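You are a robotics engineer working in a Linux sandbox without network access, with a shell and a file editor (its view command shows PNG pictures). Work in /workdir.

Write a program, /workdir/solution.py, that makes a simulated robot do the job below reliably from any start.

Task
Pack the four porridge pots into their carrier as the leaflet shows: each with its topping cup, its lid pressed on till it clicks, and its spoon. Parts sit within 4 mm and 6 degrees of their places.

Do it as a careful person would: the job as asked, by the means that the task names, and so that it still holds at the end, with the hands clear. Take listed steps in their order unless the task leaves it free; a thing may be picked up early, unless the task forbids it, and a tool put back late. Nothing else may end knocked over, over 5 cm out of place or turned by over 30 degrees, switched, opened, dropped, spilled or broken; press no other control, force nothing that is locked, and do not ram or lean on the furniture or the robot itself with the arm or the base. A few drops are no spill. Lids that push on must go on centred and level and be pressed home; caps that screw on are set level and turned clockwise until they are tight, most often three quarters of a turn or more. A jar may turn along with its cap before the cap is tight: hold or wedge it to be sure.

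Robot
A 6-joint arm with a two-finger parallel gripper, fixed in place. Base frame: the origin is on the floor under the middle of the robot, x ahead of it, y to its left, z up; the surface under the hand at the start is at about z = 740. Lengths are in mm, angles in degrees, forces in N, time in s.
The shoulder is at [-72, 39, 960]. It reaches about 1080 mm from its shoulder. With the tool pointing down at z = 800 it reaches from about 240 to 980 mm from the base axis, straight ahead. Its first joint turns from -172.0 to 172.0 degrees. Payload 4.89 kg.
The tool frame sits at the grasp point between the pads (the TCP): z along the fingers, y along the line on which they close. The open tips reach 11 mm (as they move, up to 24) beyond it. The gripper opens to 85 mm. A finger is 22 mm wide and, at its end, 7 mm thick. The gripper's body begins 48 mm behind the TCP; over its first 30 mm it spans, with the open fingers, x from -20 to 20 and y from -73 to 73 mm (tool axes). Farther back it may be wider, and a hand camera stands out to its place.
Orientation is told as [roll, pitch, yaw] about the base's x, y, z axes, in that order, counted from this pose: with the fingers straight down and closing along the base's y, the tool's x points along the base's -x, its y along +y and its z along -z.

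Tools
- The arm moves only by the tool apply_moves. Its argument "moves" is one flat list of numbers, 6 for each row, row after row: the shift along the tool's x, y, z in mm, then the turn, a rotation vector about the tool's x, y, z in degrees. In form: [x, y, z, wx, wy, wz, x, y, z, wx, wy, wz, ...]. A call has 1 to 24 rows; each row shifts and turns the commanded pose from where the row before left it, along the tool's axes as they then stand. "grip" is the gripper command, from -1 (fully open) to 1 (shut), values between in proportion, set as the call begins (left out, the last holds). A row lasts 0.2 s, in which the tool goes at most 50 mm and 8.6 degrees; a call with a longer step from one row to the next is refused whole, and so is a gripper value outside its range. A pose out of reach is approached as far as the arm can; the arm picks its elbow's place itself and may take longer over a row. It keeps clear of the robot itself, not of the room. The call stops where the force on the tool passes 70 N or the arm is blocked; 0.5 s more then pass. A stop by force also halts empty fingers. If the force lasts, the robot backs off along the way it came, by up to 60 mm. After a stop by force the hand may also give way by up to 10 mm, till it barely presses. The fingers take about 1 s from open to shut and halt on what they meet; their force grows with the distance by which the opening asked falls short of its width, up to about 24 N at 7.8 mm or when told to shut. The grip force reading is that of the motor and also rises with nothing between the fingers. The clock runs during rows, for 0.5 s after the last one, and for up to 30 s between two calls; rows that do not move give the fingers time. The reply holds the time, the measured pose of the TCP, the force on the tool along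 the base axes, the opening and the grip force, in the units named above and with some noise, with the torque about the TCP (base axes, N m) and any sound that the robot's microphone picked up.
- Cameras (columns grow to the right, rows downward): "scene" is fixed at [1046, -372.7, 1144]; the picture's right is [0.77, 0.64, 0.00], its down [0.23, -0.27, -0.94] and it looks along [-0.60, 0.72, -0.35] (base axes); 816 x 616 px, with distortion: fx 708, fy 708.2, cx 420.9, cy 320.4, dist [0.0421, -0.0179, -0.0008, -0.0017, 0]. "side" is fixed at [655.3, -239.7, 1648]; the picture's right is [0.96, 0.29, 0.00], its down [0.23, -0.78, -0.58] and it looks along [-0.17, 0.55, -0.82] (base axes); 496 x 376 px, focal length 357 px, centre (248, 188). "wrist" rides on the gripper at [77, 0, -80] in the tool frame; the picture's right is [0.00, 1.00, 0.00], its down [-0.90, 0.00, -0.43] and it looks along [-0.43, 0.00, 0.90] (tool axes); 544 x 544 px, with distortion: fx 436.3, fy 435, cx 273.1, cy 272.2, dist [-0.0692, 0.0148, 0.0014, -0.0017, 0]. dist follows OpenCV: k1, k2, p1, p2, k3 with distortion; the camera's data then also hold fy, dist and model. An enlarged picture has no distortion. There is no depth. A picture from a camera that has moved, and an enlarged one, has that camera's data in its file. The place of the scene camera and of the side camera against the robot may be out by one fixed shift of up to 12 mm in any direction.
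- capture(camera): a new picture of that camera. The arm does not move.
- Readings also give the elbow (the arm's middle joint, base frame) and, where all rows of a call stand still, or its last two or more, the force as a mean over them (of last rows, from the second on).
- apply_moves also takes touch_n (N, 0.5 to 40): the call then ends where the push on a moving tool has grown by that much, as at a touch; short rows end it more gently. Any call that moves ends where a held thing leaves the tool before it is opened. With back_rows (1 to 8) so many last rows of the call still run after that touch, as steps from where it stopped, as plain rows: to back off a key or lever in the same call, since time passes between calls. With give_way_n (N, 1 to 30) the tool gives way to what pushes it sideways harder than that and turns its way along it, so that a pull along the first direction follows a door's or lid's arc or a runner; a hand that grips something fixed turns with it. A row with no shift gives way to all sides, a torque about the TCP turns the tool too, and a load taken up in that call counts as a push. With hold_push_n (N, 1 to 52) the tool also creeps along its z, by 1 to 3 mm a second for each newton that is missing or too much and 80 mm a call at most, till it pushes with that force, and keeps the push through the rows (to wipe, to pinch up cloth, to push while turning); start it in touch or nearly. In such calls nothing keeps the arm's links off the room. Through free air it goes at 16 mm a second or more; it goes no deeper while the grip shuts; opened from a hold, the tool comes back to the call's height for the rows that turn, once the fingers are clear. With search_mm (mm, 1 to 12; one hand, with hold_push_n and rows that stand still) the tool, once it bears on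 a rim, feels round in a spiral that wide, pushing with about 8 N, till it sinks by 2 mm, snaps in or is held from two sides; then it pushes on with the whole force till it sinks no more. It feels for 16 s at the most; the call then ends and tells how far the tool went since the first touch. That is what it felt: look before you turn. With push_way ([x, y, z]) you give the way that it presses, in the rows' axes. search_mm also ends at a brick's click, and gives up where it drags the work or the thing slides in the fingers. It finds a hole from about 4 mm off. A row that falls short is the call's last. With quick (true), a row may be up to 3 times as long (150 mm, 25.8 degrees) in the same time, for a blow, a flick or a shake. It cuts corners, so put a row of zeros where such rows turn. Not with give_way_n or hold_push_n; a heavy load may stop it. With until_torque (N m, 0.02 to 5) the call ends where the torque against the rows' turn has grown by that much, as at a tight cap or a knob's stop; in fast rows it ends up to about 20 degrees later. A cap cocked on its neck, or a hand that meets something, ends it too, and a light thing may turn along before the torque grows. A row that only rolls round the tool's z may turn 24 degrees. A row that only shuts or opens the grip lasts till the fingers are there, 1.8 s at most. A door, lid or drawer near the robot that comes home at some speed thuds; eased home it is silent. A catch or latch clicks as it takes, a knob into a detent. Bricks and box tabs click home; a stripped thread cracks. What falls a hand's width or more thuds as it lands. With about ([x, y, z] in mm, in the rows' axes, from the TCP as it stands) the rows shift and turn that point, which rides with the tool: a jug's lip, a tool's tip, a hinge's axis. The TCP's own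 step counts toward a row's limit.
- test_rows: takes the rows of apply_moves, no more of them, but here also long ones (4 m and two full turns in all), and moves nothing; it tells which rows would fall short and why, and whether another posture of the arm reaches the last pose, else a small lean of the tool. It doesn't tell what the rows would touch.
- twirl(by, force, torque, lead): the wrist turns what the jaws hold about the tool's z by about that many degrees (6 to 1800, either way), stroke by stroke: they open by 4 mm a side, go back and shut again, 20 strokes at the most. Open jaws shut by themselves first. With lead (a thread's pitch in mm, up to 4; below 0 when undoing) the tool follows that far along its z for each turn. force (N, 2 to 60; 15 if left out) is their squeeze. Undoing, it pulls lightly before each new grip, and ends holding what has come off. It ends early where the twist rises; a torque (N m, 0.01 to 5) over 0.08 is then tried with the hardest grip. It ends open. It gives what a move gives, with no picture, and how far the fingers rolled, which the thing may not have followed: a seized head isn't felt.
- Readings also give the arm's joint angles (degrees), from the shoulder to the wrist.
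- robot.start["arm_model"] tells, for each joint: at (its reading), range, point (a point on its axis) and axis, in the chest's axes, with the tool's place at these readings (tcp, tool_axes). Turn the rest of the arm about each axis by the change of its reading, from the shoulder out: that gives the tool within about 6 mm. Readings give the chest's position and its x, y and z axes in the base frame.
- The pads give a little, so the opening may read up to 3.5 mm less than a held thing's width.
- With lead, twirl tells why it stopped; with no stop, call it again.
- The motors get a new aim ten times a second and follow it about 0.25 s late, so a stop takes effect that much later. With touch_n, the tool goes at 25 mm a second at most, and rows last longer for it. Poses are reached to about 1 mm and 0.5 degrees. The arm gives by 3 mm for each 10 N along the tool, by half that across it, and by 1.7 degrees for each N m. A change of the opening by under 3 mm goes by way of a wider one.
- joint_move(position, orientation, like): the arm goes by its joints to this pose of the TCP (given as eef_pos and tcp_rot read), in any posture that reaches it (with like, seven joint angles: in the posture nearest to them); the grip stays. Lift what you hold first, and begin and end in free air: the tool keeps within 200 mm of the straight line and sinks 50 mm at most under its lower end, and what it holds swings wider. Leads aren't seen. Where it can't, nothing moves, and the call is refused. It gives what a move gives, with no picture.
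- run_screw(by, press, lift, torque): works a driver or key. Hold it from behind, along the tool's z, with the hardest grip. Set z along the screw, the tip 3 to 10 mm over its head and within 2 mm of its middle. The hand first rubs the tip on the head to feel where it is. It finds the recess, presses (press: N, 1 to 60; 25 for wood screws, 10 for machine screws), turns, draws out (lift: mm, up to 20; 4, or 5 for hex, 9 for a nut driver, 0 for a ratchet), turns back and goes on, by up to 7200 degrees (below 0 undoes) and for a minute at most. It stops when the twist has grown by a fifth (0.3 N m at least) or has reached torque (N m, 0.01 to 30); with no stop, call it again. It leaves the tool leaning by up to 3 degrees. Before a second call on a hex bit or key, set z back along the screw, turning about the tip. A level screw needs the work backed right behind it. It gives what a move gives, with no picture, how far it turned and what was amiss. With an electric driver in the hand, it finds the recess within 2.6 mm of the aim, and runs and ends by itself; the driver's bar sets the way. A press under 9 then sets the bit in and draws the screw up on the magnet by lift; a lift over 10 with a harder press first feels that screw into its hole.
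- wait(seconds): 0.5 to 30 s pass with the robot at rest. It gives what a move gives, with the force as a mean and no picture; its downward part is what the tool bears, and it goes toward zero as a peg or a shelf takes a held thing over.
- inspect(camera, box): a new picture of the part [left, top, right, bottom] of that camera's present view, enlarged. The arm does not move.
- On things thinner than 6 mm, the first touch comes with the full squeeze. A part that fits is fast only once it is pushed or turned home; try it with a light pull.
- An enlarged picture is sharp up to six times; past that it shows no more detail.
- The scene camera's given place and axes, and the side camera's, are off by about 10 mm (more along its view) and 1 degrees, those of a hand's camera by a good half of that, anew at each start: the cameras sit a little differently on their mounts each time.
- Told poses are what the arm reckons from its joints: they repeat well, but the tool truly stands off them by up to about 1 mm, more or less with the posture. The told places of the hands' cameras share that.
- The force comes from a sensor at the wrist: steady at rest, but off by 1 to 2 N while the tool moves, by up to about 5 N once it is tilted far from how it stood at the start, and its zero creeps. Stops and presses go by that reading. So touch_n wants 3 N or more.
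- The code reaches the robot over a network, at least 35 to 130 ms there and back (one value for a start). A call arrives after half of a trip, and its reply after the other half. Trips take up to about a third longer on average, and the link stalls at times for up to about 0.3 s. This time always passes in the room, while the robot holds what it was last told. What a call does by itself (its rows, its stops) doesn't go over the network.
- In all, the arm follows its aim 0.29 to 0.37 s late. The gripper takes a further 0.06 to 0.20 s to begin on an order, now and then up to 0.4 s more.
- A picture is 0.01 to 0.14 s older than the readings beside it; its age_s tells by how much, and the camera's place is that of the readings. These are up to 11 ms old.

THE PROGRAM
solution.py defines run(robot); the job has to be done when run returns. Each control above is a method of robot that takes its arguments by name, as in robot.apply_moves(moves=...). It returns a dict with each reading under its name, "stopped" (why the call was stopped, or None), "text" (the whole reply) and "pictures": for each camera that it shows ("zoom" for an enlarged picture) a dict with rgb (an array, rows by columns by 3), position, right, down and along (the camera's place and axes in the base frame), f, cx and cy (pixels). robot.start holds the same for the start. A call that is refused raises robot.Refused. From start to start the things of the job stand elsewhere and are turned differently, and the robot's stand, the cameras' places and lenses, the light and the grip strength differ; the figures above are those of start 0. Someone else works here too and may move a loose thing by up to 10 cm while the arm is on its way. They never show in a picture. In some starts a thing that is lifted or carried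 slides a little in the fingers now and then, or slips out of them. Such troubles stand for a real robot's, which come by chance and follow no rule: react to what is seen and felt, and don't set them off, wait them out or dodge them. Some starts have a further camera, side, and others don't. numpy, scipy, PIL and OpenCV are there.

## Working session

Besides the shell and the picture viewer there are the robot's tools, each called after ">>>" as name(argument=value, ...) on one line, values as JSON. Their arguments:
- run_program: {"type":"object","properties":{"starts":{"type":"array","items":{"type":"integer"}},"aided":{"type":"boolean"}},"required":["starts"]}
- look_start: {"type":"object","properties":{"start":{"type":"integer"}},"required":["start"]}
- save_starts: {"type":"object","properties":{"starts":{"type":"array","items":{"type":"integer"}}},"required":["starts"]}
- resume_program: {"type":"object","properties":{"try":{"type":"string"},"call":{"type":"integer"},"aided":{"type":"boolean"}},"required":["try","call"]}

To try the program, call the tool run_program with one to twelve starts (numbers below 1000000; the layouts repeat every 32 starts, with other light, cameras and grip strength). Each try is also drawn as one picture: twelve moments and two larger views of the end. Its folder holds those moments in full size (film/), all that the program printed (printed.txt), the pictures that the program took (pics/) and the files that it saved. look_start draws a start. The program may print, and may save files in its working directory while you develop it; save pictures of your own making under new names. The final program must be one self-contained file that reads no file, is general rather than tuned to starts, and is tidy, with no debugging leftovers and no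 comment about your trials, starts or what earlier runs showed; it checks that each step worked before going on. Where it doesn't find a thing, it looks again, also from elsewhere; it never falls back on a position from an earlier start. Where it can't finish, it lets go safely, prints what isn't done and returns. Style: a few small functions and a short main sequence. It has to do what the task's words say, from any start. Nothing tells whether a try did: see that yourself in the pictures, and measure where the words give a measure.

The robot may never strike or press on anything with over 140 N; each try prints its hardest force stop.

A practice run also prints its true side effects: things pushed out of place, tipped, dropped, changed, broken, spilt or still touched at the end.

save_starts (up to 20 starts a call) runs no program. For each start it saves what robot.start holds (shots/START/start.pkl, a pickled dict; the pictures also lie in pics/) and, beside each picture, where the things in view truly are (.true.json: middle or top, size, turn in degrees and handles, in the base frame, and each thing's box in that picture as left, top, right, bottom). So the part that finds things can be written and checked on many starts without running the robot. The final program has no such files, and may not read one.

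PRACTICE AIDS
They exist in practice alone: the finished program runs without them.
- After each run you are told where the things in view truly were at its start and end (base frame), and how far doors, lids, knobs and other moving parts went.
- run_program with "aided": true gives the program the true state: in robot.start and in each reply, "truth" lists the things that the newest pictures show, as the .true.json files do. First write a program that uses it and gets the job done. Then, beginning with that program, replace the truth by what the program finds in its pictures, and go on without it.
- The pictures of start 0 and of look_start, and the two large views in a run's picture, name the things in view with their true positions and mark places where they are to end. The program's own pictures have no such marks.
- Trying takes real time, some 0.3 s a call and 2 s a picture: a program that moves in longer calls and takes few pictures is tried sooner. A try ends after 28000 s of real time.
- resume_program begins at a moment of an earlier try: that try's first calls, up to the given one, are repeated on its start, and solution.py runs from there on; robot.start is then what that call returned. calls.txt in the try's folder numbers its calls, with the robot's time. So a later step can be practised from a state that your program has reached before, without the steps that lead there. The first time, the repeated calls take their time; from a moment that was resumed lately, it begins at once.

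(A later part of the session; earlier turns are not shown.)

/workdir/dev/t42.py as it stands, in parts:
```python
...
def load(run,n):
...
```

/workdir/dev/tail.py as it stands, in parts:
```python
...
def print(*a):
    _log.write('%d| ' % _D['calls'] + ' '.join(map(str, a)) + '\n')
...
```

View /workdir/runs/042_start140/film.png

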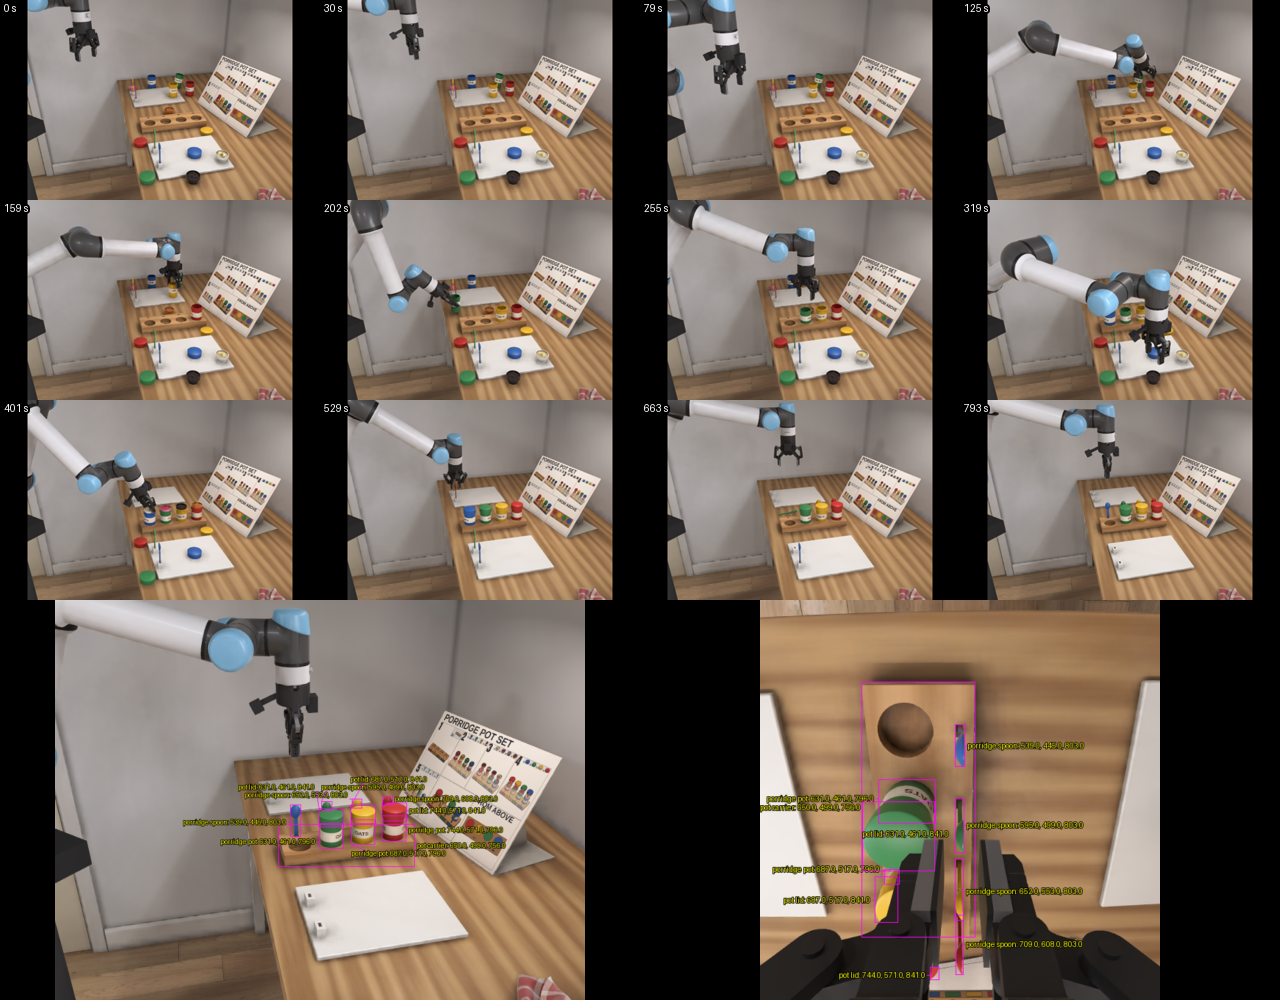

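```bash
cd /workdir; cat src/d_run.py
```

```text
# ---------------------------------------------------------------- the arm

class Setback(Exception):
    """A step didn't work out; the part is to be tried afresh."""


class Arm:
    def __init__(self, robot):
        self.robot, self.reply, self.heard = robot, robot.start, ""
        self.lens = Lens(white_balance([robot.start["pictures"]["scene"]["rgb"]]))
        self.load = self.grip = self.held_width = None

    @property
    def hand(self):
        pose = shift(self.reply["eef_pos"])
        pose[:3, :3] = Rotation.from_euler("xyz", self.reply["tcp_rot"], degrees=True).as_matrix()
        return pose @ DOWN

    @property
    def opening(self):
        return self.reply["width"]

    def order(self, control, **arguments):
        try:
            self.reply = control(**arguments)
        except self.robot.Refused as refusal:
            raise Setback(f"the robot refused: {refusal}") from refusal
        self.heard += self.reply["text"].partition("heard:")[2].partition("\n")[0]

    def follow(self, poses, **options):
        """Go through the tool poses, taking the held part along; tells whether nothing stopped the arm."""
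        rows = np.array([step_between(a, b) for a, b in zip([self.hand, *poses], [*poses, poses[-1]])])
        rows[abs(rows) < 1e-6] = 0
        for first in range(0, len(rows), 24):
            self.order(self.robot.apply_moves, moves=rows[first:first + 24].ravel().tolist(), **options)
            if self.reply["stopped"]:
                break
        stopped = self.reply["stopped"]
        if self.load:
            self.load.pose = self.hand @ self.grip
            if stopped or self.held_width - self.opening > 3:
                self.check_load()
        return not stopped

    def check_load(self):
        """Let the fingers settle, and see from their opening whether they hold the part as before."""
        self.order(self.robot.wait, seconds=1.0)
        part, shrunk, self.held_width = self.load, self.held_width - self.opening, self.opening
        if self.opening < 2:
            self.load = None
            raise Setback(f"the {part} slipped out of the fingers")
        if shrunk > 3:
            raise Setback(f"the {part} turned in the fingers")

    def glide(self, goal, step=20.0, **options):
        """Go straight to a nearby pose."""
        start = self.hand
        way, rotvec = np.split(step_between(start, goal), 2)
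        count = int(max(np.linalg.norm(way) / step, np.linalg.norm(rotvec) / 3)) + 1
        return self.follow([start @ shift(way * t) @ turn(rotvec * t) for t in np.arange(1, count + 1) / count], **options)

    def back_off(self):
        self.glide(self.hand @ shift(Z * -APPROACH), 12)

    def open_to(self, opening):
        self.order(self.robot.apply_moves, moves=[0.0] * 6, grip=grip_for(opening))

    def hold(self, part):
        self.load, self.grip, self.held_width = part, inverse(self.hand) @ part.pose, self.opening

    def hand_for(self, pose, above=0.0):
        """The tool's pose that brings the held part so far above a pose."""
        return shift(Z * above) @ pose @ inverse(self.grip)

    def release(self):
        self.load = None
        self.open_to(min(self.opening + (7 if self.opening < 20 else 11), 85))
        self.back_off()

    def look(self):
        return View(self.robot.capture(camera="wrist")["pictures"]["wrist"], self.lens, self.hand, self.opening)


def grip_for(opening):
    return float(np.clip(1 - 2 * opening / 85, -1, 1))


def looking_at(place, yaw, distance):
    """The downward tool pose from which the camera has the place in the middle of its picture."""
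    return shift(place) @ turn(Z * yaw) @ DOWN @ shift(-np.array([77, 0, -80]) - distance * np.array([-0.43, 0, 0.9]))


def around_base(azimuth, radius):
    return shift(BASE * (1, 1, 0)) @ turn(Z * azimuth) @ shift([radius, 0, 1070]) @ DOWN


# ---------------------------------------------------------------- what is where

ABOVE_ALL = 880.0
WIDE = (14, 10, 6, 4, 3, 2)
SEEN = 0.3


@dataclass
class Place:
    """Where a part can be put: the thing that takes it (None for the table or a tray), the part's pose
    in that thing's frame, how deep it goes in, the things to steer by, and from how high both show well."""
    host: Thing
    offset: np.ndarray
    depth: float
    landmarks: tuple = ()
    headroom: float = 25

    @property
    def pose(self):
        return self.host.pose @ self.offset if self.host else self.offset


class Scene:
    """Knows the things on the table, and moves the arm among them to look at them."""

    def __init__(self, arm):
        self.arm, self.carrier, self.fixtures, self.ground = arm, Thing(CARRIER), [], level_ground(ABOVE_ALL)
        self.pots, self.lids, self.spoons = ([Thing(shape, day[0]) for day in DAYS] for shape in (POT, LID, SPOON))
        self.cups = [Thing(PLAIN_CUP if day[1] in ("banana", "chocolate") else CUP, day[1]) for day in DAYS]
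        self.parts = self.pots + self.cups + self.lids + self.spoons
        self.packed, self.views = [], {part: [] for part in self.parts}
        self.fan_offsets, self.origin = cycle([(0, 0), (10, 70), (-10, 30)]), None
        self.doubts = {part: np.zeros(len(grasps(part.shape))) for part in self.parts}

    def others(self, *excluded):
        things = (self.carrier, *self.fixtures, *self.parts)
        return [thing for thing in things if thing.pose is not None and thing not in excluded]

    def beneath(self, part):
        """The parts that have to be packed before this one."""
        index = self.parts.index(part)
        return self.parts[index % 4:index:4]

    def seat(self, part):
        day, landmarks = self.parts.index(part) % 4, (self.carrier, *self.beneath(part))
        if part.shape is POT:
            return Place(self.carrier, shift(HOLES[day] - Z * 20), 20, landmarks)
        if part.shape is SPOON:
            return Place(self.carrier, shift(SLOTS[day] - Z * 24), 24, landmarks[::3], 65)
        return Place(self.pots[day], shift(Z * (78 if part.shape is LID else 67)), 18, landmarks)

    def in_seat(self, part, within=4.5):
        """Whether the part is where and how it belongs, as far as pictures can tell."""
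        seat = part.at(self.seat(part).pose)
        facing = isinstance(part.shape, Round) or angle(part.pose[:3, 1], seat.pose[:3, 1]) < 20
        return facing and part.tilt < 8 and np.linalg.norm(part.middle - seat.middle) < within

    def travel(self, goal, opening=None):
        """Go to a tool pose by a free way."""
        arm, obstacles = self.arm, Obstacles(self.ground, self.others(self.arm.load))
        points, load = hand_points(round(arm.opening), opening or round(arm.opening)), None
        if arm.load:
            load = apply(arm.grip, arm.load.shape.hull)
            points = np.vstack([points, np.c_[load, np.zeros(len(load))]])
        poses = route(arm.hand, goal, obstacles, points, load)
        if poses is None:
            raise Setback("there is no free way")
        arm.follow(poses, **({"grip": grip_for(opening)} if opening else {}))
        if np.linalg.norm((arm.hand - goal)[:3, 3]) > 15:
            raise Setback("the arm was stopped on its way")

    def views_from(self, hands):
        """Views from these tool poses, each raised as far as it takes to keep clear."""
        views, headroom = [], Obstacles(self.ground, self.others()).headroom(np.array(hands), hand_points(85), ROOMY)
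        for hand, room in zip(hands, headroom):
            with suppress(Setback):
                self.travel(shift(Z * max(18 - room, 0)) @ hand, 85)
                views.append(self.arm.look())
        return views

    def views_of(self, place, distance, turns=(-110, 0, 110)):
        """Views from several sides of a place, or of the nearest spot that is easy to reach."""
        out = (place - BASE) * (1, 1, 0)
        aim = place - out + unit(out) * np.clip(np.linalg.norm(out), 430, 790)
        return self.views_from([looking_at(aim, heading(out) + by, distance) for by in turns])

    def fan(self):
        """Views of the whole table, each time from other spots."""
        middle, (aside, out) = heading(self.carrier.middle - BASE), next(self.fan_offsets)
        stations = [(by, 440) for by in (-40, -20, 0, 20, 40)] + [(by, 660) for by in (34, 17, 0, -17, -34)]
        side = 1 if heading(self.arm.hand[:3, 3] - BASE) < middle else -1
        return self.views_from([around_base(middle + aside + side * by, radius + out) for by, radius in stations])

    def first_views(self):
        """Views of the carrier that calibrate the camera. The scene camera tells roughly where to look."""
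        scene = View(self.arm.robot.start["pictures"]["scene"], Lens(self.arm.lens.tint))
        spots = np.vstack([scene.blobs(colour, TRAY_TOP + 20, 600, 12000) for colour in ("yellow", "green")]) - BASE
        azimuths = [heading(spot) for spot in spots if 350 < np.hypot(*spot[:2]) < 1100] or [heading(self.arm.hand[:3, 3])]
        views = []
        for by, radius in product((0, -20, 20, -40, 40), (560, 440, 680)):
            views += self.views_from([around_base((min(azimuths) + max(azimuths)) / 2 + by, radius)])
            self.carrier.pose = sight_carrier(views[-1]) if views else None
            for turns in ((0, -85, 85), (-45, 45)) if self.carrier.pose is not None else ():
                views += self.views_of(self.carrier.middle, 320, turns)
                if calibrate(self.carrier, views) > 0.75:
                    return views
        raise Setback("the carrier wasn't found")

    def survey(self):
        """Find the carrier, the leaflet, the walls, the parts and the trays."""
        views = self.first_views() + self.fan()
        self.arm.lens.tint = white_balance([view.rgb for view in views])
        for view in views:
            view.masks.clear()
        fit(self.carrier, views, LEVEL, (4, 3, 2, 2), calibrate=True)
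        leaflet = find_marked(LEAFLET, LEAFLET.marks, [day[0] for day in DAYS], views, least=0.5)
        self.fixtures += [Thing(LEAFLET, None, leaflet)] if leaflet is not None else []
        doubtful = [part for part in self.parts if not self.spot(part, views)]
        if doubtful:
            views += self.fan()
            for part in doubtful:
                self.spot(part, views)
        self.ground = map_ground(views)
        self.fixtures += find_trays(self.spoons, views, self.others())

    def note(self, part, views):
        """Keep the views in which a part was just measured, and correct what its outline leaves in doubt."""
        self.views[part] = views
        settle(part, views[0])
        if part.shape is LID and wrong_way_up(part, views, self.others(part)):
            part.pose = part.pose @ shift(Z * LID.height) @ turn(X * 180)

    def spot(self, part, views):
        """Find the part in the views; tells whether its pose is beyond doubt."""
        part.pose, sure = find_part(part, views, self.others(part))
        if part.pose is not None:
            self.note(part, best_views(part.middle, views)[:3])
        return sure

    def search(self, part):
        """Look for a part around where it last was, then all over the table."""
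        last, part.pose = part.at(part.pose), None
        views = [] if last.pose is None else self.views_of(np.r_[last.middle[:2], TRAY_TOP + 30], 330)
        if not self.spot(part, views):
            self.spot(part, views + self.fan())
        if part.pose is None:
            raise Setback(f"the {part} wasn't found")

    def examine(self, part):
        """Look at the part from where the hand is; tells how far off it was thought to be.
        From so near it also shows which way a standing spoon faces."""
        view, others, best, least = self.arm.look(), self.others(part), None, SEEN
        for by in (0, 180) if part.shape is SPOON and part.tilt < 60 else (0,):
            found = part.at(part.pose @ turn(Z * by))
            fit(found, [view, *self.views[part]], freedom(part), WIDE, others)
            support = fit(found.at(found.pose), [view], (1, 1, 1, 1, 1, 1), (4, 3), others)
            if support > least:
                best, least = found, support + 0.03
        if best is None:
            return np.inf
        before, part.pose = part.hull, best.pose
        self.note(part, [view, *self.views[part]][:4])
        return np.linalg.norm(part.hull - before, axis=1).max()

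    def move(self, thing, pose):
        """Note a new pose; what is packed goes along with the carrier."""
        for part in self.packed if thing is self.carrier else ():
            part.pose = pose @ inverse(thing.pose) @ part.pose
        thing.pose = pose

    def search_carrier(self):
        """Make sure of the carrier: where it last was, else by its slots."""
        riders, views = [part.at(inverse(self.carrier.pose) @ part.pose) for part in self.packed], []
        for by in (0, -80, 80):
            views += self.views_of(self.carrier.middle, 360, (by,))
            found = self.carrier.at(self.carrier.pose)
            if fit(found, views, LEVEL, WIDE, self.others(self.carrier)) < 0.55:
                loose = self.others(self.carrier, *self.packed)
                found.pose = find_marked(CARRIER, SLOTS, ["slot"] * 4, views, LEVEL, riders, loose, 0.5)
            if found.pose is not None:
                return self.move(self.carrier, found.pose)
        raise Setback("the carrier wasn't found")

    def sight_place(self, place, view):
        """Measure the place's landmarks anew; tells whether it is about where it was."""
        seen = not place.landmarks
        for thing in place.landmarks:
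            found = thing.at(thing.pose)
            if fit(found, [view], (3, 3, 0.01, 0.01, 0.01, 2), WIDE[1:], self.others(thing)) > SEEN + 0.05:
                seen = True
                self.move(thing, found.pose)
        return seen

    def sight_load(self, view):
        """Measure how the part sits in the fingers: it can slide along the pads and turn between them,
        and a spoon that has slid down to their tips can swing aside. Such a change has to fit clearly better."""
        part, across, tips = self.arm.load, abs(self.arm.grip[1, :3]), self.arm.hand @ shift(Z * tip_length(0))
        spread, fits = np.r_[2.5 - 1.8 * across, 0.8 + 3 * across], []
        for swing, slide in product((0, -8, 8, -16, 16) if part.shape is SPOON else (0,), (0, 7, 14, 21)):
            guess = part.at(tips @ turn(X * swing) @ inverse(tips) @ shift(Z * -slide) @ part.pose)
            support = fit(guess, [view], spread * (2 if swing else 1), WIDE, self.others(part))
            fits.append((support - 0.15 * bool(swing or slide), guess.pose))
        part.pose = max(fits, key=lambda pair: pair[0])[1]
        self.arm.hold(part)

    def check_seat(self, part):
        """Measure a part that was put into its seat, from where the hand is or else from all round."""
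        view, part.pose = self.arm.look(), self.seat(part).pose
        if not self.sight_place(self.seat(part), view):
            raise Setback(f"the place for the {part} isn't where it was")
        if fit(part, [view], (2, 2, 1, 3, 3, 2), WIDE[1:], self.others(part)) < SEEN or not self.in_seat(part):
            self.search(part)


# ---------------------------------------------------------------- handling

def parking_places(scene, part, obstacles):
    """Places where the part can be put down to be gripped anew."""
    places = []
    for spot in parking_spots(obstacles, part.middle):
        ways = flat_spoon(8) if part.shape is SPOON else tipped([0, 180], 1) + tipped([88], 8)
        places += [Place(None, rested(part.at(turn(Z * heading(spot - BASE)) @ way), spot), 6) for way in ways]
    for holder in scene.fixtures if part.shape is SPOON else ():
        vacant = all(np.linalg.norm(other.middle - holder.middle) > 60 for other in scene.others(part, *scene.fixtures))
        if holder.shape is HOLDER and vacant:
            places += [Place(holder, turn(Z * by), 20, (holder,)) for by in (0, 180)]
    return places


def plan(scene, part):
    """The next step toward the part's seat: the grasp, the part's spin for it and the place to bring it to; or None."""
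    obstacles, current, places = Obstacles(scene.ground, scene.others(part)), scene.arm.hand, [scene.seat(part)]
    (takes,), (take_spins,) = grasp_costs(part.shape, [part.pose], obstacles, current)
    around_seat = Obstacles(scene.ground, scene.others(part, *scene.beneath(part)))
    puts, spins = grasp_costs(part.shape, [places[0].pose], around_seat, current, packing=True)
    if np.isinf(takes + puts).all() and np.isfinite(takes).any():
        places += parking_places(scene, part, obstacles)
        parked = grasp_costs(part.shape, [place.pose for place in places], obstacles, current)
        puts, spins = np.vstack([puts, parked[0][1:]]), np.vstack([spins, parked[1][1:]])
    step = next_step(takes + scene.doubts[part], puts)
    if step is None:
        return None
    where, how = step
    scene.doubts[part][how] += 15
    return grasps(part.shape)[how], take_spins[how], replace(places[where], offset=places[where].offset @ spins[where, how])


def drag_clear(scene, part):
    """Drag a spoon that leaves no room for the fingers, by pressing on it with their shut tips."""
    arm, obstacles = scene.arm, Obstacles(scene.ground, scene.others(part))
    drag = best_drag(part, obstacles, arm.hand) if part.shape is SPOON and not part.standing_spoon else None
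    if drag is None:
        raise Setback(f"the {part} can't be reached")
    hand, way = drag
    scene.travel(hand @ shift(Z * -APPROACH), 1)
    if arm.glide(shift(Z * 6) @ hand, 5, touch_n=5):
        arm.glide(shift(Z * -4) @ hand, 1, touch_n=3)
        arm.glide(shift(way) @ arm.hand, 4, hold_push_n=4, push_way=(-arm.hand[2, :3]).tolist())
    arm.back_off()


def approach(scene, part):
    """Bring the open hand before the part, with the part seen where it is thought to be; tells the grasp and the place."""
    for _ in range(5):
        step, error = plan(scene, part), np.inf
        if step is None:
            drag_clear(scene, part)
        else:
            grasp, spin, place = step
            part.pose = part.pose @ spin
            scene.travel(part.pose @ grasp.tool @ shift(Z * -APPROACH), grasp.opening)
            error = scene.examine(part)
            if error < 5:
                return grasp, place
        if error == np.inf:
            scene.search(part)
    raise Setback(f"the {part} wasn't got at")


def take(scene, part, grasp):
    """Close the fingers on the part and lift it."""
    arm = scene.arm
    if not arm.glide(part.pose @ grasp.tool, 5, touch_n=5) or scene.examine(part) > 4:
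        arm.back_off()
        raise Setback(f"the {part} wasn't between the fingers")
    if np.linalg.norm((part.pose @ grasp.tool - arm.hand)[:3, 3]) > 1:
        arm.glide(part.pose @ grasp.tool, 2, touch_n=5)
    if grasp.feel is not None:
        arm.glide(part.pose @ shift(grasp.feel) @ grasp.tool, 1, touch_n=3)
    arm.open_to(0)
    if abs(arm.opening - grasp.width) > 3:
        arm.release()
        raise Setback(f"the grip on the {part} failed")
    off_centre = (inverse(arm.hand) @ part.pose @ grasp.tool)[1, 3]
    part.pose, scene.views[part] = shift(-off_centre * arm.hand[:3, 1]) @ part.pose, []
    scene.origin = Place(None, part.pose, 20)
    arm.hold(part)
    arm.glide(shift(Z * 35) @ arm.hand, 10)


def hover(scene, place):
    """Bring the held part over the place and measure both."""
    arm = scene.arm
    scene.travel(arm.hand_for(place.pose, place.depth + place.headroom))
    view = arm.look()
    scene.sight_load(view)
    if not scene.sight_place(place, view):
        raise Setback(f"the place for the {arm.load} isn't where it was")


def lower(arm, place, aside):
    """Lower the held part into the place; tells whether it went in. A picture hardly
    shows how far a spoon sticks out of the fingers, but meeting the rim does."""
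    part, goal = arm.load, place.pose @ shift(aside)
    arm.glide(arm.hand_for(goal, place.depth + 12), 5, touch_n=5)
    arm.glide(arm.hand_for(goal, place.depth + 3), 2, touch_n=5)
    arm.glide(arm.hand_for(goal, -4), 1.5, touch_n=7 if place.host else 4)
    height = (part.pose - goal)[2, 3]
    inside = place.host is None or height < (9 if part.shape is SPOON else 4)
    if part.shape is SPOON and not inside and height < place.depth + 16:
        part.pose = shift(Z * (place.depth - height)) @ part.pose
        arm.hold(part)
    return inside


def put(scene, place):
    """Put the held part into the place, trying a little to each side if it meets the rim."""
    sides = (Y, -Y, 2 * Y, -2 * Y, 3 * Y, -3 * Y) if scene.arm.load.shape is SPOON else (X, -X, Y, -Y)
    for side in (0 * X, 0 * X, *sides):
        hover(scene, place)
        if lower(scene.arm, place, 1.4 * side):
            return scene.arm.release()
    raise Setback(f"the {scene.arm.load} didn't go in")


def let_go(scene):
    """Put a held part back where it was taken from, or failing that down where the hand is."""
    arm = scene.arm
    with suppress(Setback):
        if arm.load:
            put(scene, scene.origin)
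    with suppress(Setback):
        if arm.load:
            arm.glide(shift(Z * (TABLE - arm.load.hull[:, 2].min())) @ arm.hand, 5, touch_n=4)
    if arm.load:
        arm.release()


def press_home(scene, lid):
    """Press a lid with the shut fingertips unless it has clicked already; tells whether it then has."""
    arm = scene.arm
    if "snap" not in arm.heard:
        top = shift(apply(lid.pose, Z * (LID.height + tip_length(0)))) @ turn(Z * heading(-arm.hand[:3, 0])) @ DOWN
        scene.travel(shift(Z * 25) @ top, 1)
        arm.glide(shift(Z * -14) @ top, 1.5, touch_n=25)
        arm.back_off()
    return "snap" in arm.heard


def straighten(scene, spoon, grasp):
    """A spoon may rock over against the wall of its slot; a pinch on the top of its bowl stands it upright."""
    for _ in range(3):
        if scene.in_seat(spoon, 6) and not scene.in_seat(spoon, 1.6):
            pinch = shift(Z * 24) @ scene.seat(spoon).pose @ grasp.tool
            scene.travel(pinch @ shift(Z * -40), 22)
            scene.arm.glide(pinch, 4, touch_n=4)
            scene.arm.open_to(0)
            scene.arm.release()
            scene.check_seat(spoon)


def pack(scene, part):
    """Bring a part to its seat, with new grips on the way where it lies badly."""
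    if part.pose is None:
        raise Setback(f"the {part} wasn't found")
    for _ in range(6):
        if scene.in_seat(part):
            if part.shape is not LID or press_home(scene, part):
                return scene.packed.append(part)
            scene.search(part)
        grasp, place = approach(scene, part)
        take(scene, part, grasp)
        put(scene, place)
        if place.host is not scene.seat(part).host:
            scene.search(part)
            continue
        scene.check_seat(part)
        if part.shape is SPOON:
            straighten(scene, part, grasp)
    raise Setback(f"the {part} didn't get to its place")


def attempt(scene, part):
    """Try a few times to pack a part, looking anew for it and for the carrier after each setback."""
    scene.arm.heard = ""
    for _ in range(4):
        try:
            return pack(scene, part)
        except Setback as setback:
            print(f"Setback: {setback}.")
        let_go(scene)
        with suppress(Setback):
            scene.search(part)
        with suppress(Setback):
            scene.search_carrier()


def pack_step(scene, parts):
    """One step of the leaflet: the upright parts first, and in a second round those that were left over."""
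    for part in sorted(parts, key=lambda part: part.pose is None or part.tilt > 30) * 2:
        if part not in scene.packed and all(earlier in scene.packed for earlier in scene.beneath(part)):
            attempt(scene, part)


def run(robot):
    scene = Scene(Arm(robot))
    try:
        scene.survey()
        for parts in (scene.pots, scene.cups, scene.lids, scene.spoons):
            pack_step(scene, parts)
        scene.arm.glide(shift(Z * 80) @ scene.arm.hand)
    except Setback as setback:
        print(f"Setback: {setback}.")
    for part in scene.parts:
        if part not in scene.packed:
            print(f"Not done: the {part} isn't packed.")
```

```bash
cd /workdir; awk 'NR>=250' runs/042_start140/calls.txt | cut -c1-220; ls runs/042_start140/pics | tail -70
```

```text
250 514.9 s apply_moves
251 516.5 s wait
252 517.8 s apply_moves
253 520.1 s apply_moves
254 520.1 s capture
255 524.3 s apply_moves
256 524.3 s capture
257 528.8 s apply_moves
258 528.9 s capture
259 530.4 s apply_moves
260 532.1 s apply_moves
261 536.8 s apply_moves
262 536.8 s capture
263 540.3 s apply_moves
264 542.2 s apply_moves
265 547.4 s apply_moves
266 549.1 s apply_moves
267 551.4 s apply_moves
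268 551.5 s capture
269 556.5 s apply_moves
270 556.6 s capture
271 560.9 s apply_moves
272 561.0 s capture
273 562.7 s apply_moves
274 564.5 s apply_moves
275 568.9 s apply_moves
276 569.0 s capture
277 572.6 s apply_moves
278 574.5 s apply_moves
279 579.5 s apply_moves
280 581.0 s wait
281 582.2 s apply_moves
282 584.5 s apply_moves
283 584.5 s capture
284 589.3 s apply_moves
285 589.4 s capture
286 593.9 s apply_moves
287 594.0 s capture
288 595.8 s apply_moves
289 597.5 s apply_moves
290 600.9 s apply_moves
291 602.5 s wait
292 608.1 s apply_moves
293 608.1 s capture
294 612.7 s apply_moves
295 612.9 s capture
296 617.5 s apply_moves
297 617.5 s capture
298 625.7 s apply_moves
299 625.7 s capture
300 632.5 s apply_moves
301 632.7 s capture
302 636.9 s apply_moves
303 637.0 s capture
304 639.0 s apply_moves
305 640.3 s apply_moves
306 642.0 s apply_moves
307 647.0 s apply_moves
308 647.1 s capture
309 649.0 s apply_moves
310 650.9 s apply_moves
311 653.2 s apply_moves
312 654.7 s wait
313 655.9 s apply_moves
314 658.2 s apply_moves
315 663.3 s apply_moves
316 663.3 s capture
317 667.9 s apply_moves
318 667.9 s capture
319 672.5 s apply_moves
320 672.7 s capture
321 681.4 s apply_moves
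322 681.5 s capture
323 685.9 s apply_moves
324 686.0 s capture
325 687.3 s apply_moves
326 689.2 s apply_moves
327 690.7 s apply_moves
328 692.5 s apply_moves
329 697.6 s apply_moves
330 697.6 s capture
331 699.5 s apply_moves
332 701.5 s apply_moves
333 706.1 s apply_moves
334 707.6 s wait
335 708.8 s apply_moves
336 711.1 s apply_moves
337 716.7 s apply_moves
338 716.7 s capture
339 721.3 s apply_moves
340 721.4 s capture
341 726.0 s apply_moves
342 726.0 s capture
343 729.9 s apply_moves
344 729.9 s capture
345 734.2 s apply_moves
346 734.3 s capture
347 736.1 s apply_moves
348 737.8 s apply_moves
349 741.8 s apply_moves
350 741.8 s capture
351 745.4 s apply_moves
352 747.3 s apply_moves
353 752.4 s apply_moves
354 754.0 s apply_moves
355 756.3 s apply_moves
356 756.3 s capture
357 761.2 s apply_moves
358 761.2 s capture
359 765.8 s apply_moves
360 765.8 s capture
361 767.2 s apply_moves
362 768.5 s apply_moves
363 770.2 s apply_moves
364 774.6 s apply_moves
365 774.7 s capture
366 778.2 s apply_moves
367 780.1 s apply_moves
368 785.1 s apply_moves
369 786.7 s wait
370 788.5 s apply_moves
371 790.8 s apply_moves
372 790.9 s capture
373 792.6 s apply_moves
291_wrist.json
291_wrist.png
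293_wrist.json
293_wrist.png
296_wrist.json
296_wrist.png
300_wrist.json
300_wrist.png
306_wrist.json
306_wrist.png
308_wrist.json
308_wrist.png
311_wrist.json
311_wrist.png
315_wrist.json
315_wrist.png
322_wrist.json
322_wrist.png
324_wrist.json
324_wrist.png
327_wrist.json
327_wrist.png
333_wrist.json
333_wrist.png
335_wrist.json
335_wrist.png
337_wrist.json
337_wrist.png
340_wrist.json
340_wrist.png
342_wrist.json
342_wrist.png
344_wrist.json
344_wrist.png
349_wrist.json
349_wrist.png
358_wrist.json
358_wrist.png
360_wrist.json
360_wrist.png
362_wrist.json
362_wrist.png
364_wrist.json
364_wrist.png
366_wrist.json
366_wrist.png
372_wrist.json
372_wrist.png
381_wrist.json
381_wrist.png
383_wrist.json
383_wrist.png
385_wrist.json
385_wrist.png
387_wrist.json
387_wrist.png
389_wrist.json
389_wrist.png
394_wrist.json
394_wrist.png
400_wrist.json
400_wrist.png
402_wrist.json
402_wrist.png
404_wrist.json
404_wrist.png
409_wrist.json
409_wrist.png
417_wrist.json
417_wrist.png
```

```bash
cd /workdir; cat src/c_plan.py
```

```text
# ---------------------------------------------------------------- reach and room

BASE = np.array([60.0, 0.0, 960.0])
DOWN = turn(Y * 180)
CELL, SPAN = 2.0, 1300.0
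MARGINS = np.array([0, 2, 4, 8, 14, 22, 34, 48, 62, 76])
ROOMY = 14
BOWS = [0 * X] + [apply(turn(Z * yaw), X * size) for size, yaw in product((50, 110, 190), range(0, 360, 45))]


def posture(hands):
    """For tool poses: the first and last joints' angles, the arm's stretch, and the middles of the wrist's housings."""
    x, y, z, tcp = np.moveaxis(hands[..., :3, :], -1, 0)
    outer = tcp - 242 * z
    east, north = (outer - BASE)[..., 0], (outer - BASE)[..., 1]
    swing = np.arctan2(north, east) - np.arcsin(np.minimum(134 / np.hypot(east, north), 1))
    across = np.stack([-np.sin(swing), np.cos(swing), 0 * swing], -1)
    link = unit(np.cross(z, across))
    inner = outer - 100 * link
    roll = np.degrees(np.arctan2((link * y).sum(-1), -(link * x).sum(-1)))
    stretch = np.linalg.norm(inner - 134 * across - BASE, axis=-1)
    return np.degrees(swing), roll, stretch, np.stack([outer, inner, inner - 65 * across, inner - 130 * across], -2)


def reachable(hands, limit=808):
    """Within the joints' ranges, and not so high and near on the left that the arm would meet the robot's body."""
    swing, roll, stretch, housings = posture(hands)
    x, y, z = np.moveaxis(housings[..., 0, :] - BASE, -1, 0)
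    return (abs(roll) < 168) & (stretch < limit) & (np.hypot(x, y) > np.where(swing > 30, 245 + z / 2, 280))


@cache
def hand_points(*openings):
    """Points that fill the hand at these openings, each with its radius, in the tool frame."""
    def filled(low, high, step, radius):
        axes = [np.linspace(a, b, int(abs(b - a) / step) + 2) for a, b in zip(low, high)]
        return [(*point, radius) for point in product(*axes)]
    points = [(0, 0, z, 46) for z in (-120, -160, -200)]
    for low, high in (((-16, -69, -75), (16, 69, -52)), ((66, -14, -121), (98, 14, -80)), ((-54, -13, -116), (-34, 13, -70))):
        points += filled(low, high, 20, 8)
    for opening in openings:
        for low, high in finger_boxes(opening):
            points += filled(low, high, 15, 0)
    return np.array(points)


def balls(hands, points):
    """The middles and radii of balls that fill the hand and the wrist, for each tool pose."""
    middles = points[:, :3] @ hands[:, :3, :3].transpose(0, 2, 1) + hands[:, None, :3, 3]
    return np.concatenate([middles, posture(hands)[3]], 1), np.r_[points[:, 3], [60] * 4]


def cells(points):
    return ((points[..., :2] + SPAN) / CELL).round().astype(np.int32).clip(0, int(2 * SPAN / CELL) - 1)


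def level_ground(height):
    return np.full((int(2 * SPAN / CELL),) * 2, height, np.int16)


def paint(heights, points, height):
    outline = cv2.convexHull(cells(points))
    x, y, w, h = cv2.boundingRect(outline)
    inside = cv2.fillConvexPoly(np.zeros((h, w), np.uint8), outline - (x, y), 1) > 0
    window = heights[y:y + h, x:x + w]
    window[inside] = np.maximum(window[inside], round(height))


def map_ground(views):
    """Heights of the bare room: the table, and walls beyond all the wood that was seen."""
    ticks = np.arange(-SPAN, SPAN, 8.0)
    spots = np.stack([*np.meshgrid(ticks, ticks), np.full((len(ticks),) * 2, TABLE)], -1)
    wood = [ellipse(BASE, X * 300, Y * 300, 12)[:, :3]]
    for view in views:
        patch = cv2.erode((view.mask("wood") > 127).astype(np.uint8), np.ones((7, 7)))
        _, labels, stats, _ = cv2.connectedComponentsWithStats(patch)
        wide = np.r_[0, stats[1:, cv2.CC_STAT_AREA] > 8000].astype(np.float32)[labels]
        wood.append(spots[view.sees(spots) & (view.pixel_size(spots) > 0.2) & (sample(wide, view.project(spots)) > 0.9)])
    return cv2.fillConvexPoly(level_ground(3000), cv2.convexHull(cells(np.vstack(wood))), TABLE)


class Obstacles:
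    """The highest thing within each of the margins around every spot of the table."""

    def __init__(self, ground, things):
        self.things, heights = things, ground.copy()
        for thing in things:
            hull = thing.hull
            for level in np.arange(hull[:, 2].max(), hull[:, 2].min(), -6):
                paint(heights, hull[hull[:, 2] > level - 7], level)
        layers = [heights]
        for k in range(1, int(MARGINS[-1] / CELL) + 1):
            heights = cv2.dilate(heights, cv2.getStructuringElement(cv2.MORPH_CROSS if k % 2 else cv2.MORPH_RECT, (3, 3)))
            if k * CELL in MARGINS:
                layers.append(heights)
        self.layers = np.stack(layers, -1)

    def under(self, points, layer=slice(None)):
        column, row = np.moveaxis(cells(points), -1, 0)
        return self.layers[row, column, layer]

    def astray(self, points):
        """How far the points lie outside the area between the things, beyond which the table may end."""
        area = cv2.convexHull(np.array([thing.middle[:2] for thing in self.things if thing.shape is not LEAFLET], np.float32))
        return np.array([max(-cv2.pointPolygonTest(area, tuple(point[:2]), True), 0) for point in points])

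    def clearance(self, hands, points):
        """For each tool pose, how far the hand keeps sideways from all that reaches up to it."""
        middles, radii = balls(hands, points)
        free = ((middles[..., 2] - radii - 1)[..., None] > self.under(middles)).sum(-1)
        return np.minimum((np.r_[-1, MARGINS][free] - radii).min(-1), ROOMY)

    def headroom(self, hands, points, room):
        """For each tool pose, how far the hand could sink before it came level with anything within this room."""
        middles, radii = balls(hands, points)
        return (middles[..., 2] - radii - self.under(middles, np.searchsorted(MARGINS, radii + room))).min(-1)


def sweep(start, goal):
    """Closely spaced tool poses from start to goal. The hand turns the way its last joint allows,
    and its lean changes evenly, so that what it holds stays upright."""
    def split(hand):
        x, y, z, w = Rotation.from_matrix((hand @ DOWN)[:3, :3]).as_quat()
        yaw, (swing, roll) = np.degrees(2 * np.arctan2(z, w)), posture(hand)[:2]
        lean = Rotation.from_matrix((turn(Z * -yaw) @ hand @ DOWN)[:3, :3]).as_rotvec(degrees=True)
        return np.r_[hand[:3, 3], lean, yaw + 360 * round((swing - roll - yaw) / 360)]
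    return np.array([shift(s[:3]) @ turn(Z * s[6]) @ turn(s[3:6]) @ DOWN for s in np.linspace(split(start), split(goal), 120)])


def thinned(poses):
    """Of closely spaced poses, as few as keep each step within a row's length."""
    kept = [poses[0]]
    for before, pose in zip(poses, poses[1:]):
        step = step_between(kept[-1], pose)
        if np.linalg.norm(step[:3]) > 40 or np.linalg.norm(step[3:]) > 7.5:
            kept.append(before)
    return [*kept[1:], poses[-1]]


def route(start, goal, obstacles, points, load=None):
    """A short, roomy way as a list of tool poses; None if there is no free one. A load, given by its
    points in the tool frame, is carried as low as things allow and kept away from the table's edge."""
    straight, best, least = sweep(start, goal), None, np.inf
    bulge = 1 - np.linspace(-1, 1, len(straight)) ** 2
    lowest = straight[:, 2, 3] if load is None else TABLE + 22 - (straight[:, 2, :3] @ load.T).min(1)
    for room, bow in product((ROOMY, 8, 2), BOWS):
        hands = straight.copy()
        hands[:, :3, 3] += np.outer(bulge, bow)
        heights = np.maximum(hands[:, 2, 3] - obstacles.headroom(hands, points, room) + 18, lowest)
        heights[[0, -1]] = np.maximum(heights[[0, -1]], (start[2, 3], goal[2, 3]))
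        gone = np.linalg.norm(np.diff(hands[:, :2, 3], axis=0, prepend=hands[:1, :2, 3]), axis=1).cumsum()
        hands[:, 2, 3] = (heights - np.maximum(abs(gone[:, None] - gone) - 20, 0)).max(1)
        way = np.vstack([start[:3, 3], hands[:, :3, 3], goal[:3, 3]])
        hazard = 0 if load is None else ((way[:, 2] - lowest.mean()) / 35) ** 2 + (obstacles.astray(way) / 15) ** 2
        lengths = np.linalg.norm(np.gradient(way, axis=0), axis=1)
        cost = (lengths * (1 + hazard)).sum() * (ROOMY / room) ** 0.5 + 20 * (ROOMY - room)
        if cost < least and reachable(hands[3:], 812).all():
            best, least = hands, cost
    return None if best is None else [*thinned(sweep(start, best[0])), *thinned(best), *thinned(sweep(best[-1], goal))]


def parking_spots(obstacles, near):
    """Free, flat spots among the things, at an easy reach and not far from a place."""
    spots = grid(1000, 20, (0,))
    spots = spots[obstacles.astray(spots) < 10]
    heights = obstacles.under(spots)
    spots[:, 2] = heights[:, 0]
    lowest = cv2.erode(obstacles.layers[..., 0], np.ones((45, 45)))[tuple(cells(spots).T[::-1])]
    room = MARGINS[(heights <= spots[:, 2:]).sum(1) - 1] * (lowest == spots[:, 2]) * (spots[:, 2] <= TRAY_TOP)
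    order = np.argsort(np.linalg.norm(spots - near, axis=1) / 20 - room + abs(np.hypot(*(spots - BASE)[:, :2].T) - 600) / 8)
    chosen = []
    for spot in spots[order][room[order] >= 48]:
        if all(np.linalg.norm(spot - other) > 80 for other in chosen):
            chosen.append(spot)
    return chosen[:7]


# ---------------------------------------------------------------- grasps

APPROACH = 80


@dataclass
class Grasp:
    """A way to hold a part: the tool's pose in the part's frame, the width held, the opening around the part,
    a cost for being less sure than others, whether the part can be packed with it, and the way that
    the fingertips feel on for the surface under a flat part."""
    tool: np.ndarray
    width: float
    opening: float
    cost: float
    final: bool = False
    feel: np.ndarray = None


def touching(point, attitude, way):
    """The tool's pose in which the nearly shut fingertips, coming along a way, first meet the point."""
    leading = np.sign((way @ attitude[:3, :3]).round(2)) * (11, 7, 0)
    return shift(point) @ attitude @ shift(-leading - Z * tip_length(10))


@cache
def grasps(shape):
    def family(point, beyond, width, opening, leans, cost=0, spins=(0,)):
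        """The fingers close on the point and reach so far beyond it, leaning from the part's axis."""
        return [Grasp(shift(point) @ turn(Z * spin) @ turn(Y * lean * side) @ DOWN @ shift(Z * (beyond - tip_length(width))),
                      width, opening, cost + min(lean, 45) / 2, lean < 40)
                for lean in leans for side in {1, -1 if lean % 180 else 1} for spin in spins]
    slight, steep = (0, 12, 24, 35), range(45, 181, 15)
    if shape is POT:
        return (family(Z * 76.5, 15, 57.3, 72, slight) + family(Z * 44, 14, 52, 72, steep[:7], 10)
                + family(Z * 44, 3, 52, 62, steep[1:6], 40))
    if shape is LID:
        return (family(Z * 12, 7, 58.3, 72, slight[:3]) + family(Z * 13, 3, 58.3, 72, slight, 15)
                + family(Z * 8, 0, 58.3, 72, steep, 20))
    if shape is not SPOON:
        return (family(Z * 23, 3, 52, 68, slight) + family(Z * 23, 0, 52, 68, steep[:5], 20)
                + family(Z * 19, -5, 49.3, 68, steep[5:], 20))
    found = family((0, 0.9, 91), 17, 6.5, 28, slight[:3], spins=(0, 180))
    for z, lean, side, spin in product((60, 38, 14), (45, 60, 90, 120, 135), (1, -1), (90, 270)):
        attitude = turn(Z * spin) @ turn(Y * lean * side) @ DOWN
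        way = Y * np.sign(attitude[1, 2])
        found.append(Grasp(touching(Z * z, attitude, way), 10, 20, 20 + abs(z - 55) / 2, feel=way * 6))
    return found


def hand_costs(stations, points, obstacles, current):
    """The costs of tool poses that are each gone through by way of some stations, the first of which is the pose itself."""
    slant = np.degrees(np.arccos(np.clip(-stations[0][:, 2, 2], -1, 1)))
    usable = (slant < 66) & np.all([reachable(hands) for hands in (*stations, shift(Z * 90) @ stations[0])], 0)
    costs = np.full(len(slant), np.inf)
    if usable.any():
        room = np.min([obstacles.clearance(hands[usable], points) for hands in stations], 0)
        _, roll, stretch, _ = posture(stations[0][usable])
        costs[usable] = (np.where(room < 0, np.inf, 80 / (1 + np.maximum(room, 0) / 2)) + slant[usable] / 5
                         + abs(roll - posture(current)[1]) / 60 + np.maximum(abs(roll) - 140, 0) / 3
                         + np.maximum(stretch - 780, 0) / 2 + np.maximum(330 - stretch, 0) / 5)
    return costs


def grasp_costs(shape, poses, obstacles, current, packing=False):
    """For each of the shape's poses and each grasp: the least cost, and the spin of the shape that has it."""
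    spins = np.array([turn(Z * spin) for spin in (range(0, 360, 10) if isinstance(shape, Round) else [0])])
    costs = np.full((len(poses), len(grasps(shape)), len(spins)), np.inf)
    for k, grasp in enumerate(grasps(shape)):
        if grasp.final or not packing:
            hands = (np.array(poses)[:, None] @ spins @ grasp.tool).reshape(-1, 4, 4)
            stations = [hands, hands @ shift(Z * -35), hands @ shift(Z * -APPROACH), shift(Z * 45) @ hands]
            points = hand_points(grasp.width, grasp.width + 8 if packing else grasp.opening)
            costs[:, k] = hand_costs(stations, points, obstacles, current).reshape(len(poses), -1) + grasp.cost / 2
    return costs.min(-1), spins[costs.argmin(-1)]


def next_step(takes, puts):
    """Which place and grasp come next on the cheapest way to the first of the places, with new grips at up to
    three others; None if there is no such way. takes holds each grasp's cost now, puts its cost at each place."""
    onward = np.r_[0, np.full(len(puts) - 1, np.inf)][:, None]
    for _ in range(3):
        onward[1:, 0] = (puts[1:] + (puts + onward).min(0)).min(1) + 100
    totals = takes + puts + onward
    return np.unravel_index(totals.argmin(), totals.shape) if totals.min() < np.inf else None


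def best_drag(spoon, obstacles, current):
    """How to drag a hemmed-in spoon to where it can be gripped: the tool's pose on it and the way; or None."""
    spine, points = apply(spoon.pose, np.outer(np.arange(6, 105, 7), Z)), hand_points(0)
    along = turn(Z * heading(spoon.pose[:3, 2]))
    hands = np.array([touching(point + Z * 2, along @ attitude @ DOWN, -Z)
                      for point, attitude in product(spine[::3], tipped((0, 20, 35), 8, range(0, 360, 90)))])
    costs = hand_costs([hands, hands @ shift(Z * -APPROACH)], points, obstacles, current)
    hands, shares = hands[np.argsort(costs)[:60]], np.linspace(0, 1, 9)
    ways = np.array([apply(along @ turn(Z * yaw), X * far) for yaw, far in product(range(0, 360, 15), (30, 60, 100))])
    ways = ways[obstacles.astray(spoon.middle + ways) <= obstacles.astray([spoon.middle]) + 20]
    swept = spine + (ways[:, None] * shares[:, None])[:, :, None]
    ways = ways[(obstacles.under(swept, 0) < swept[..., 2] + 3).all((1, 2))]
    ends = grasp_costs(SPOON, [shift(way) @ spoon.pose for way in ways], obstacles, current)[0].min(1) if len(ways) else []
    for way in ways[np.argsort(np.minimum(ends, 200) + np.linalg.norm(ways, axis=1) * np.where(np.isinf(ends), -0.1, 0.1))]:
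        stations = [*(shift(way * share) @ hands for share in shares), hands @ shift(Z * -APPROACH)]
        costs = hand_costs(stations, points, obstacles, current)
        if costs.min() < np.inf:
            return hands[costs.argmin()], way
    return None
```

>>> save_starts(starts=[140,141,142,143,144,145,146,147,148,149,150,151])

```text
shots/140: start.pkl, pics/000_scene.true.json, pics/000_wrist.true.json, pics/000_side.true.json
shots/141: start.pkl, pics/000_scene.true.json, pics/000_wrist.true.json, pics/000_side.true.json
shots/142: start.pkl, pics/000_scene.true.json, pics/000_wrist.true.json, pics/000_side.true.json
shots/143: start.pkl, pics/000_scene.true.json, pics/000_wrist.true.json, pics/000_side.true.json
shots/144: start.pkl, pics/000_scene.true.json, pics/000_wrist.true.json, pics/000_side.true.json
shots/145: start.pkl, pics/000_scene.true.json, pics/000_wrist.true.json, pics/000_side.true.json
shots/146: start.pkl, pics/000_scene.true.json, pics/000_wrist.true.json, pics/000_side.true.json
shots/147: start.pkl, pics/000_scene.true.json, pics/000_wrist.true.json, pics/000_side.true.json
shots/148: start.pkl, pics/000_scene.true.json, pics/000_wrist.true.json, pics/000_side.true.json
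shots/149: start.pkl, pics/000_scene.true.json, pics/000_wrist.true.json, pics/000_side.true.json
shots/150: start.pkl, pics/000_scene.true.json, pics/000_wrist.true.json, pics/000_side.true.json
shots/151: start.pkl, pics/000_scene.true.json, pics/000_wrist.true.json, pics/000_side.true.json
```

```bash
cd /workdir; cat > dev/mont.py <<'EOF'
import sys,glob,cv2,numpy as np,json,os
run=sys.argv[1]; lo=int(sys.argv[2]); hi=int(sys.argv[3]); cols=int(sys.argv[4]) if len(sys.argv)>4 else 4; size=int(sys.argv[5]) if len(sys.argv)>5 else 400
fs=[f for f in sorted(glob.glob(f'/workdir/runs/{run}/pics/*_wrist.png')) if lo<=int(os.path.basename(f)[:3])<=hi]
ims=[]
for f in fs:
    im=cv2.resize(cv2.imread(f),(size,size),interpolation=cv2.INTER_AREA)
    j=json.load(open(f[:-4]+'.json'))
    cv2.putText(im,os.path.basename(f)[:3]+' '+str(np.round(j['position']).astype(int).tolist()),(4,16),0,0.5,(0,255,255),2)
    ims.append(im)
while len(ims)%cols: ims.append(np.zeros_like(ims[0]))
cv2.imwrite('/workdir/view/a.png',np.vstack([np.hstack(ims[i:i+cols]) for i in range(0,len(ims),cols)]))
print(len(fs))
EOF
cat runs/042_start140/pics/315_wrist.json; python3 dev/mont.py 042_start140 305 362 4 400
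```

```text
{"position": [597.1, 498.9, 1015.7], "right": [-0.6966, 0.7174, 0.0061], "down": [0.6463, 0.624, 0.4391], "along": [0.3112, 0.3099, -0.8985], "f": 436.3, "cx": 273.1, "cy": 272.2, "fy": 435.0, "dist": [-0.0692, 0.0148, 0.0014, -0.0017, 0], "model": "radial", "age_s": 0.036}17
```

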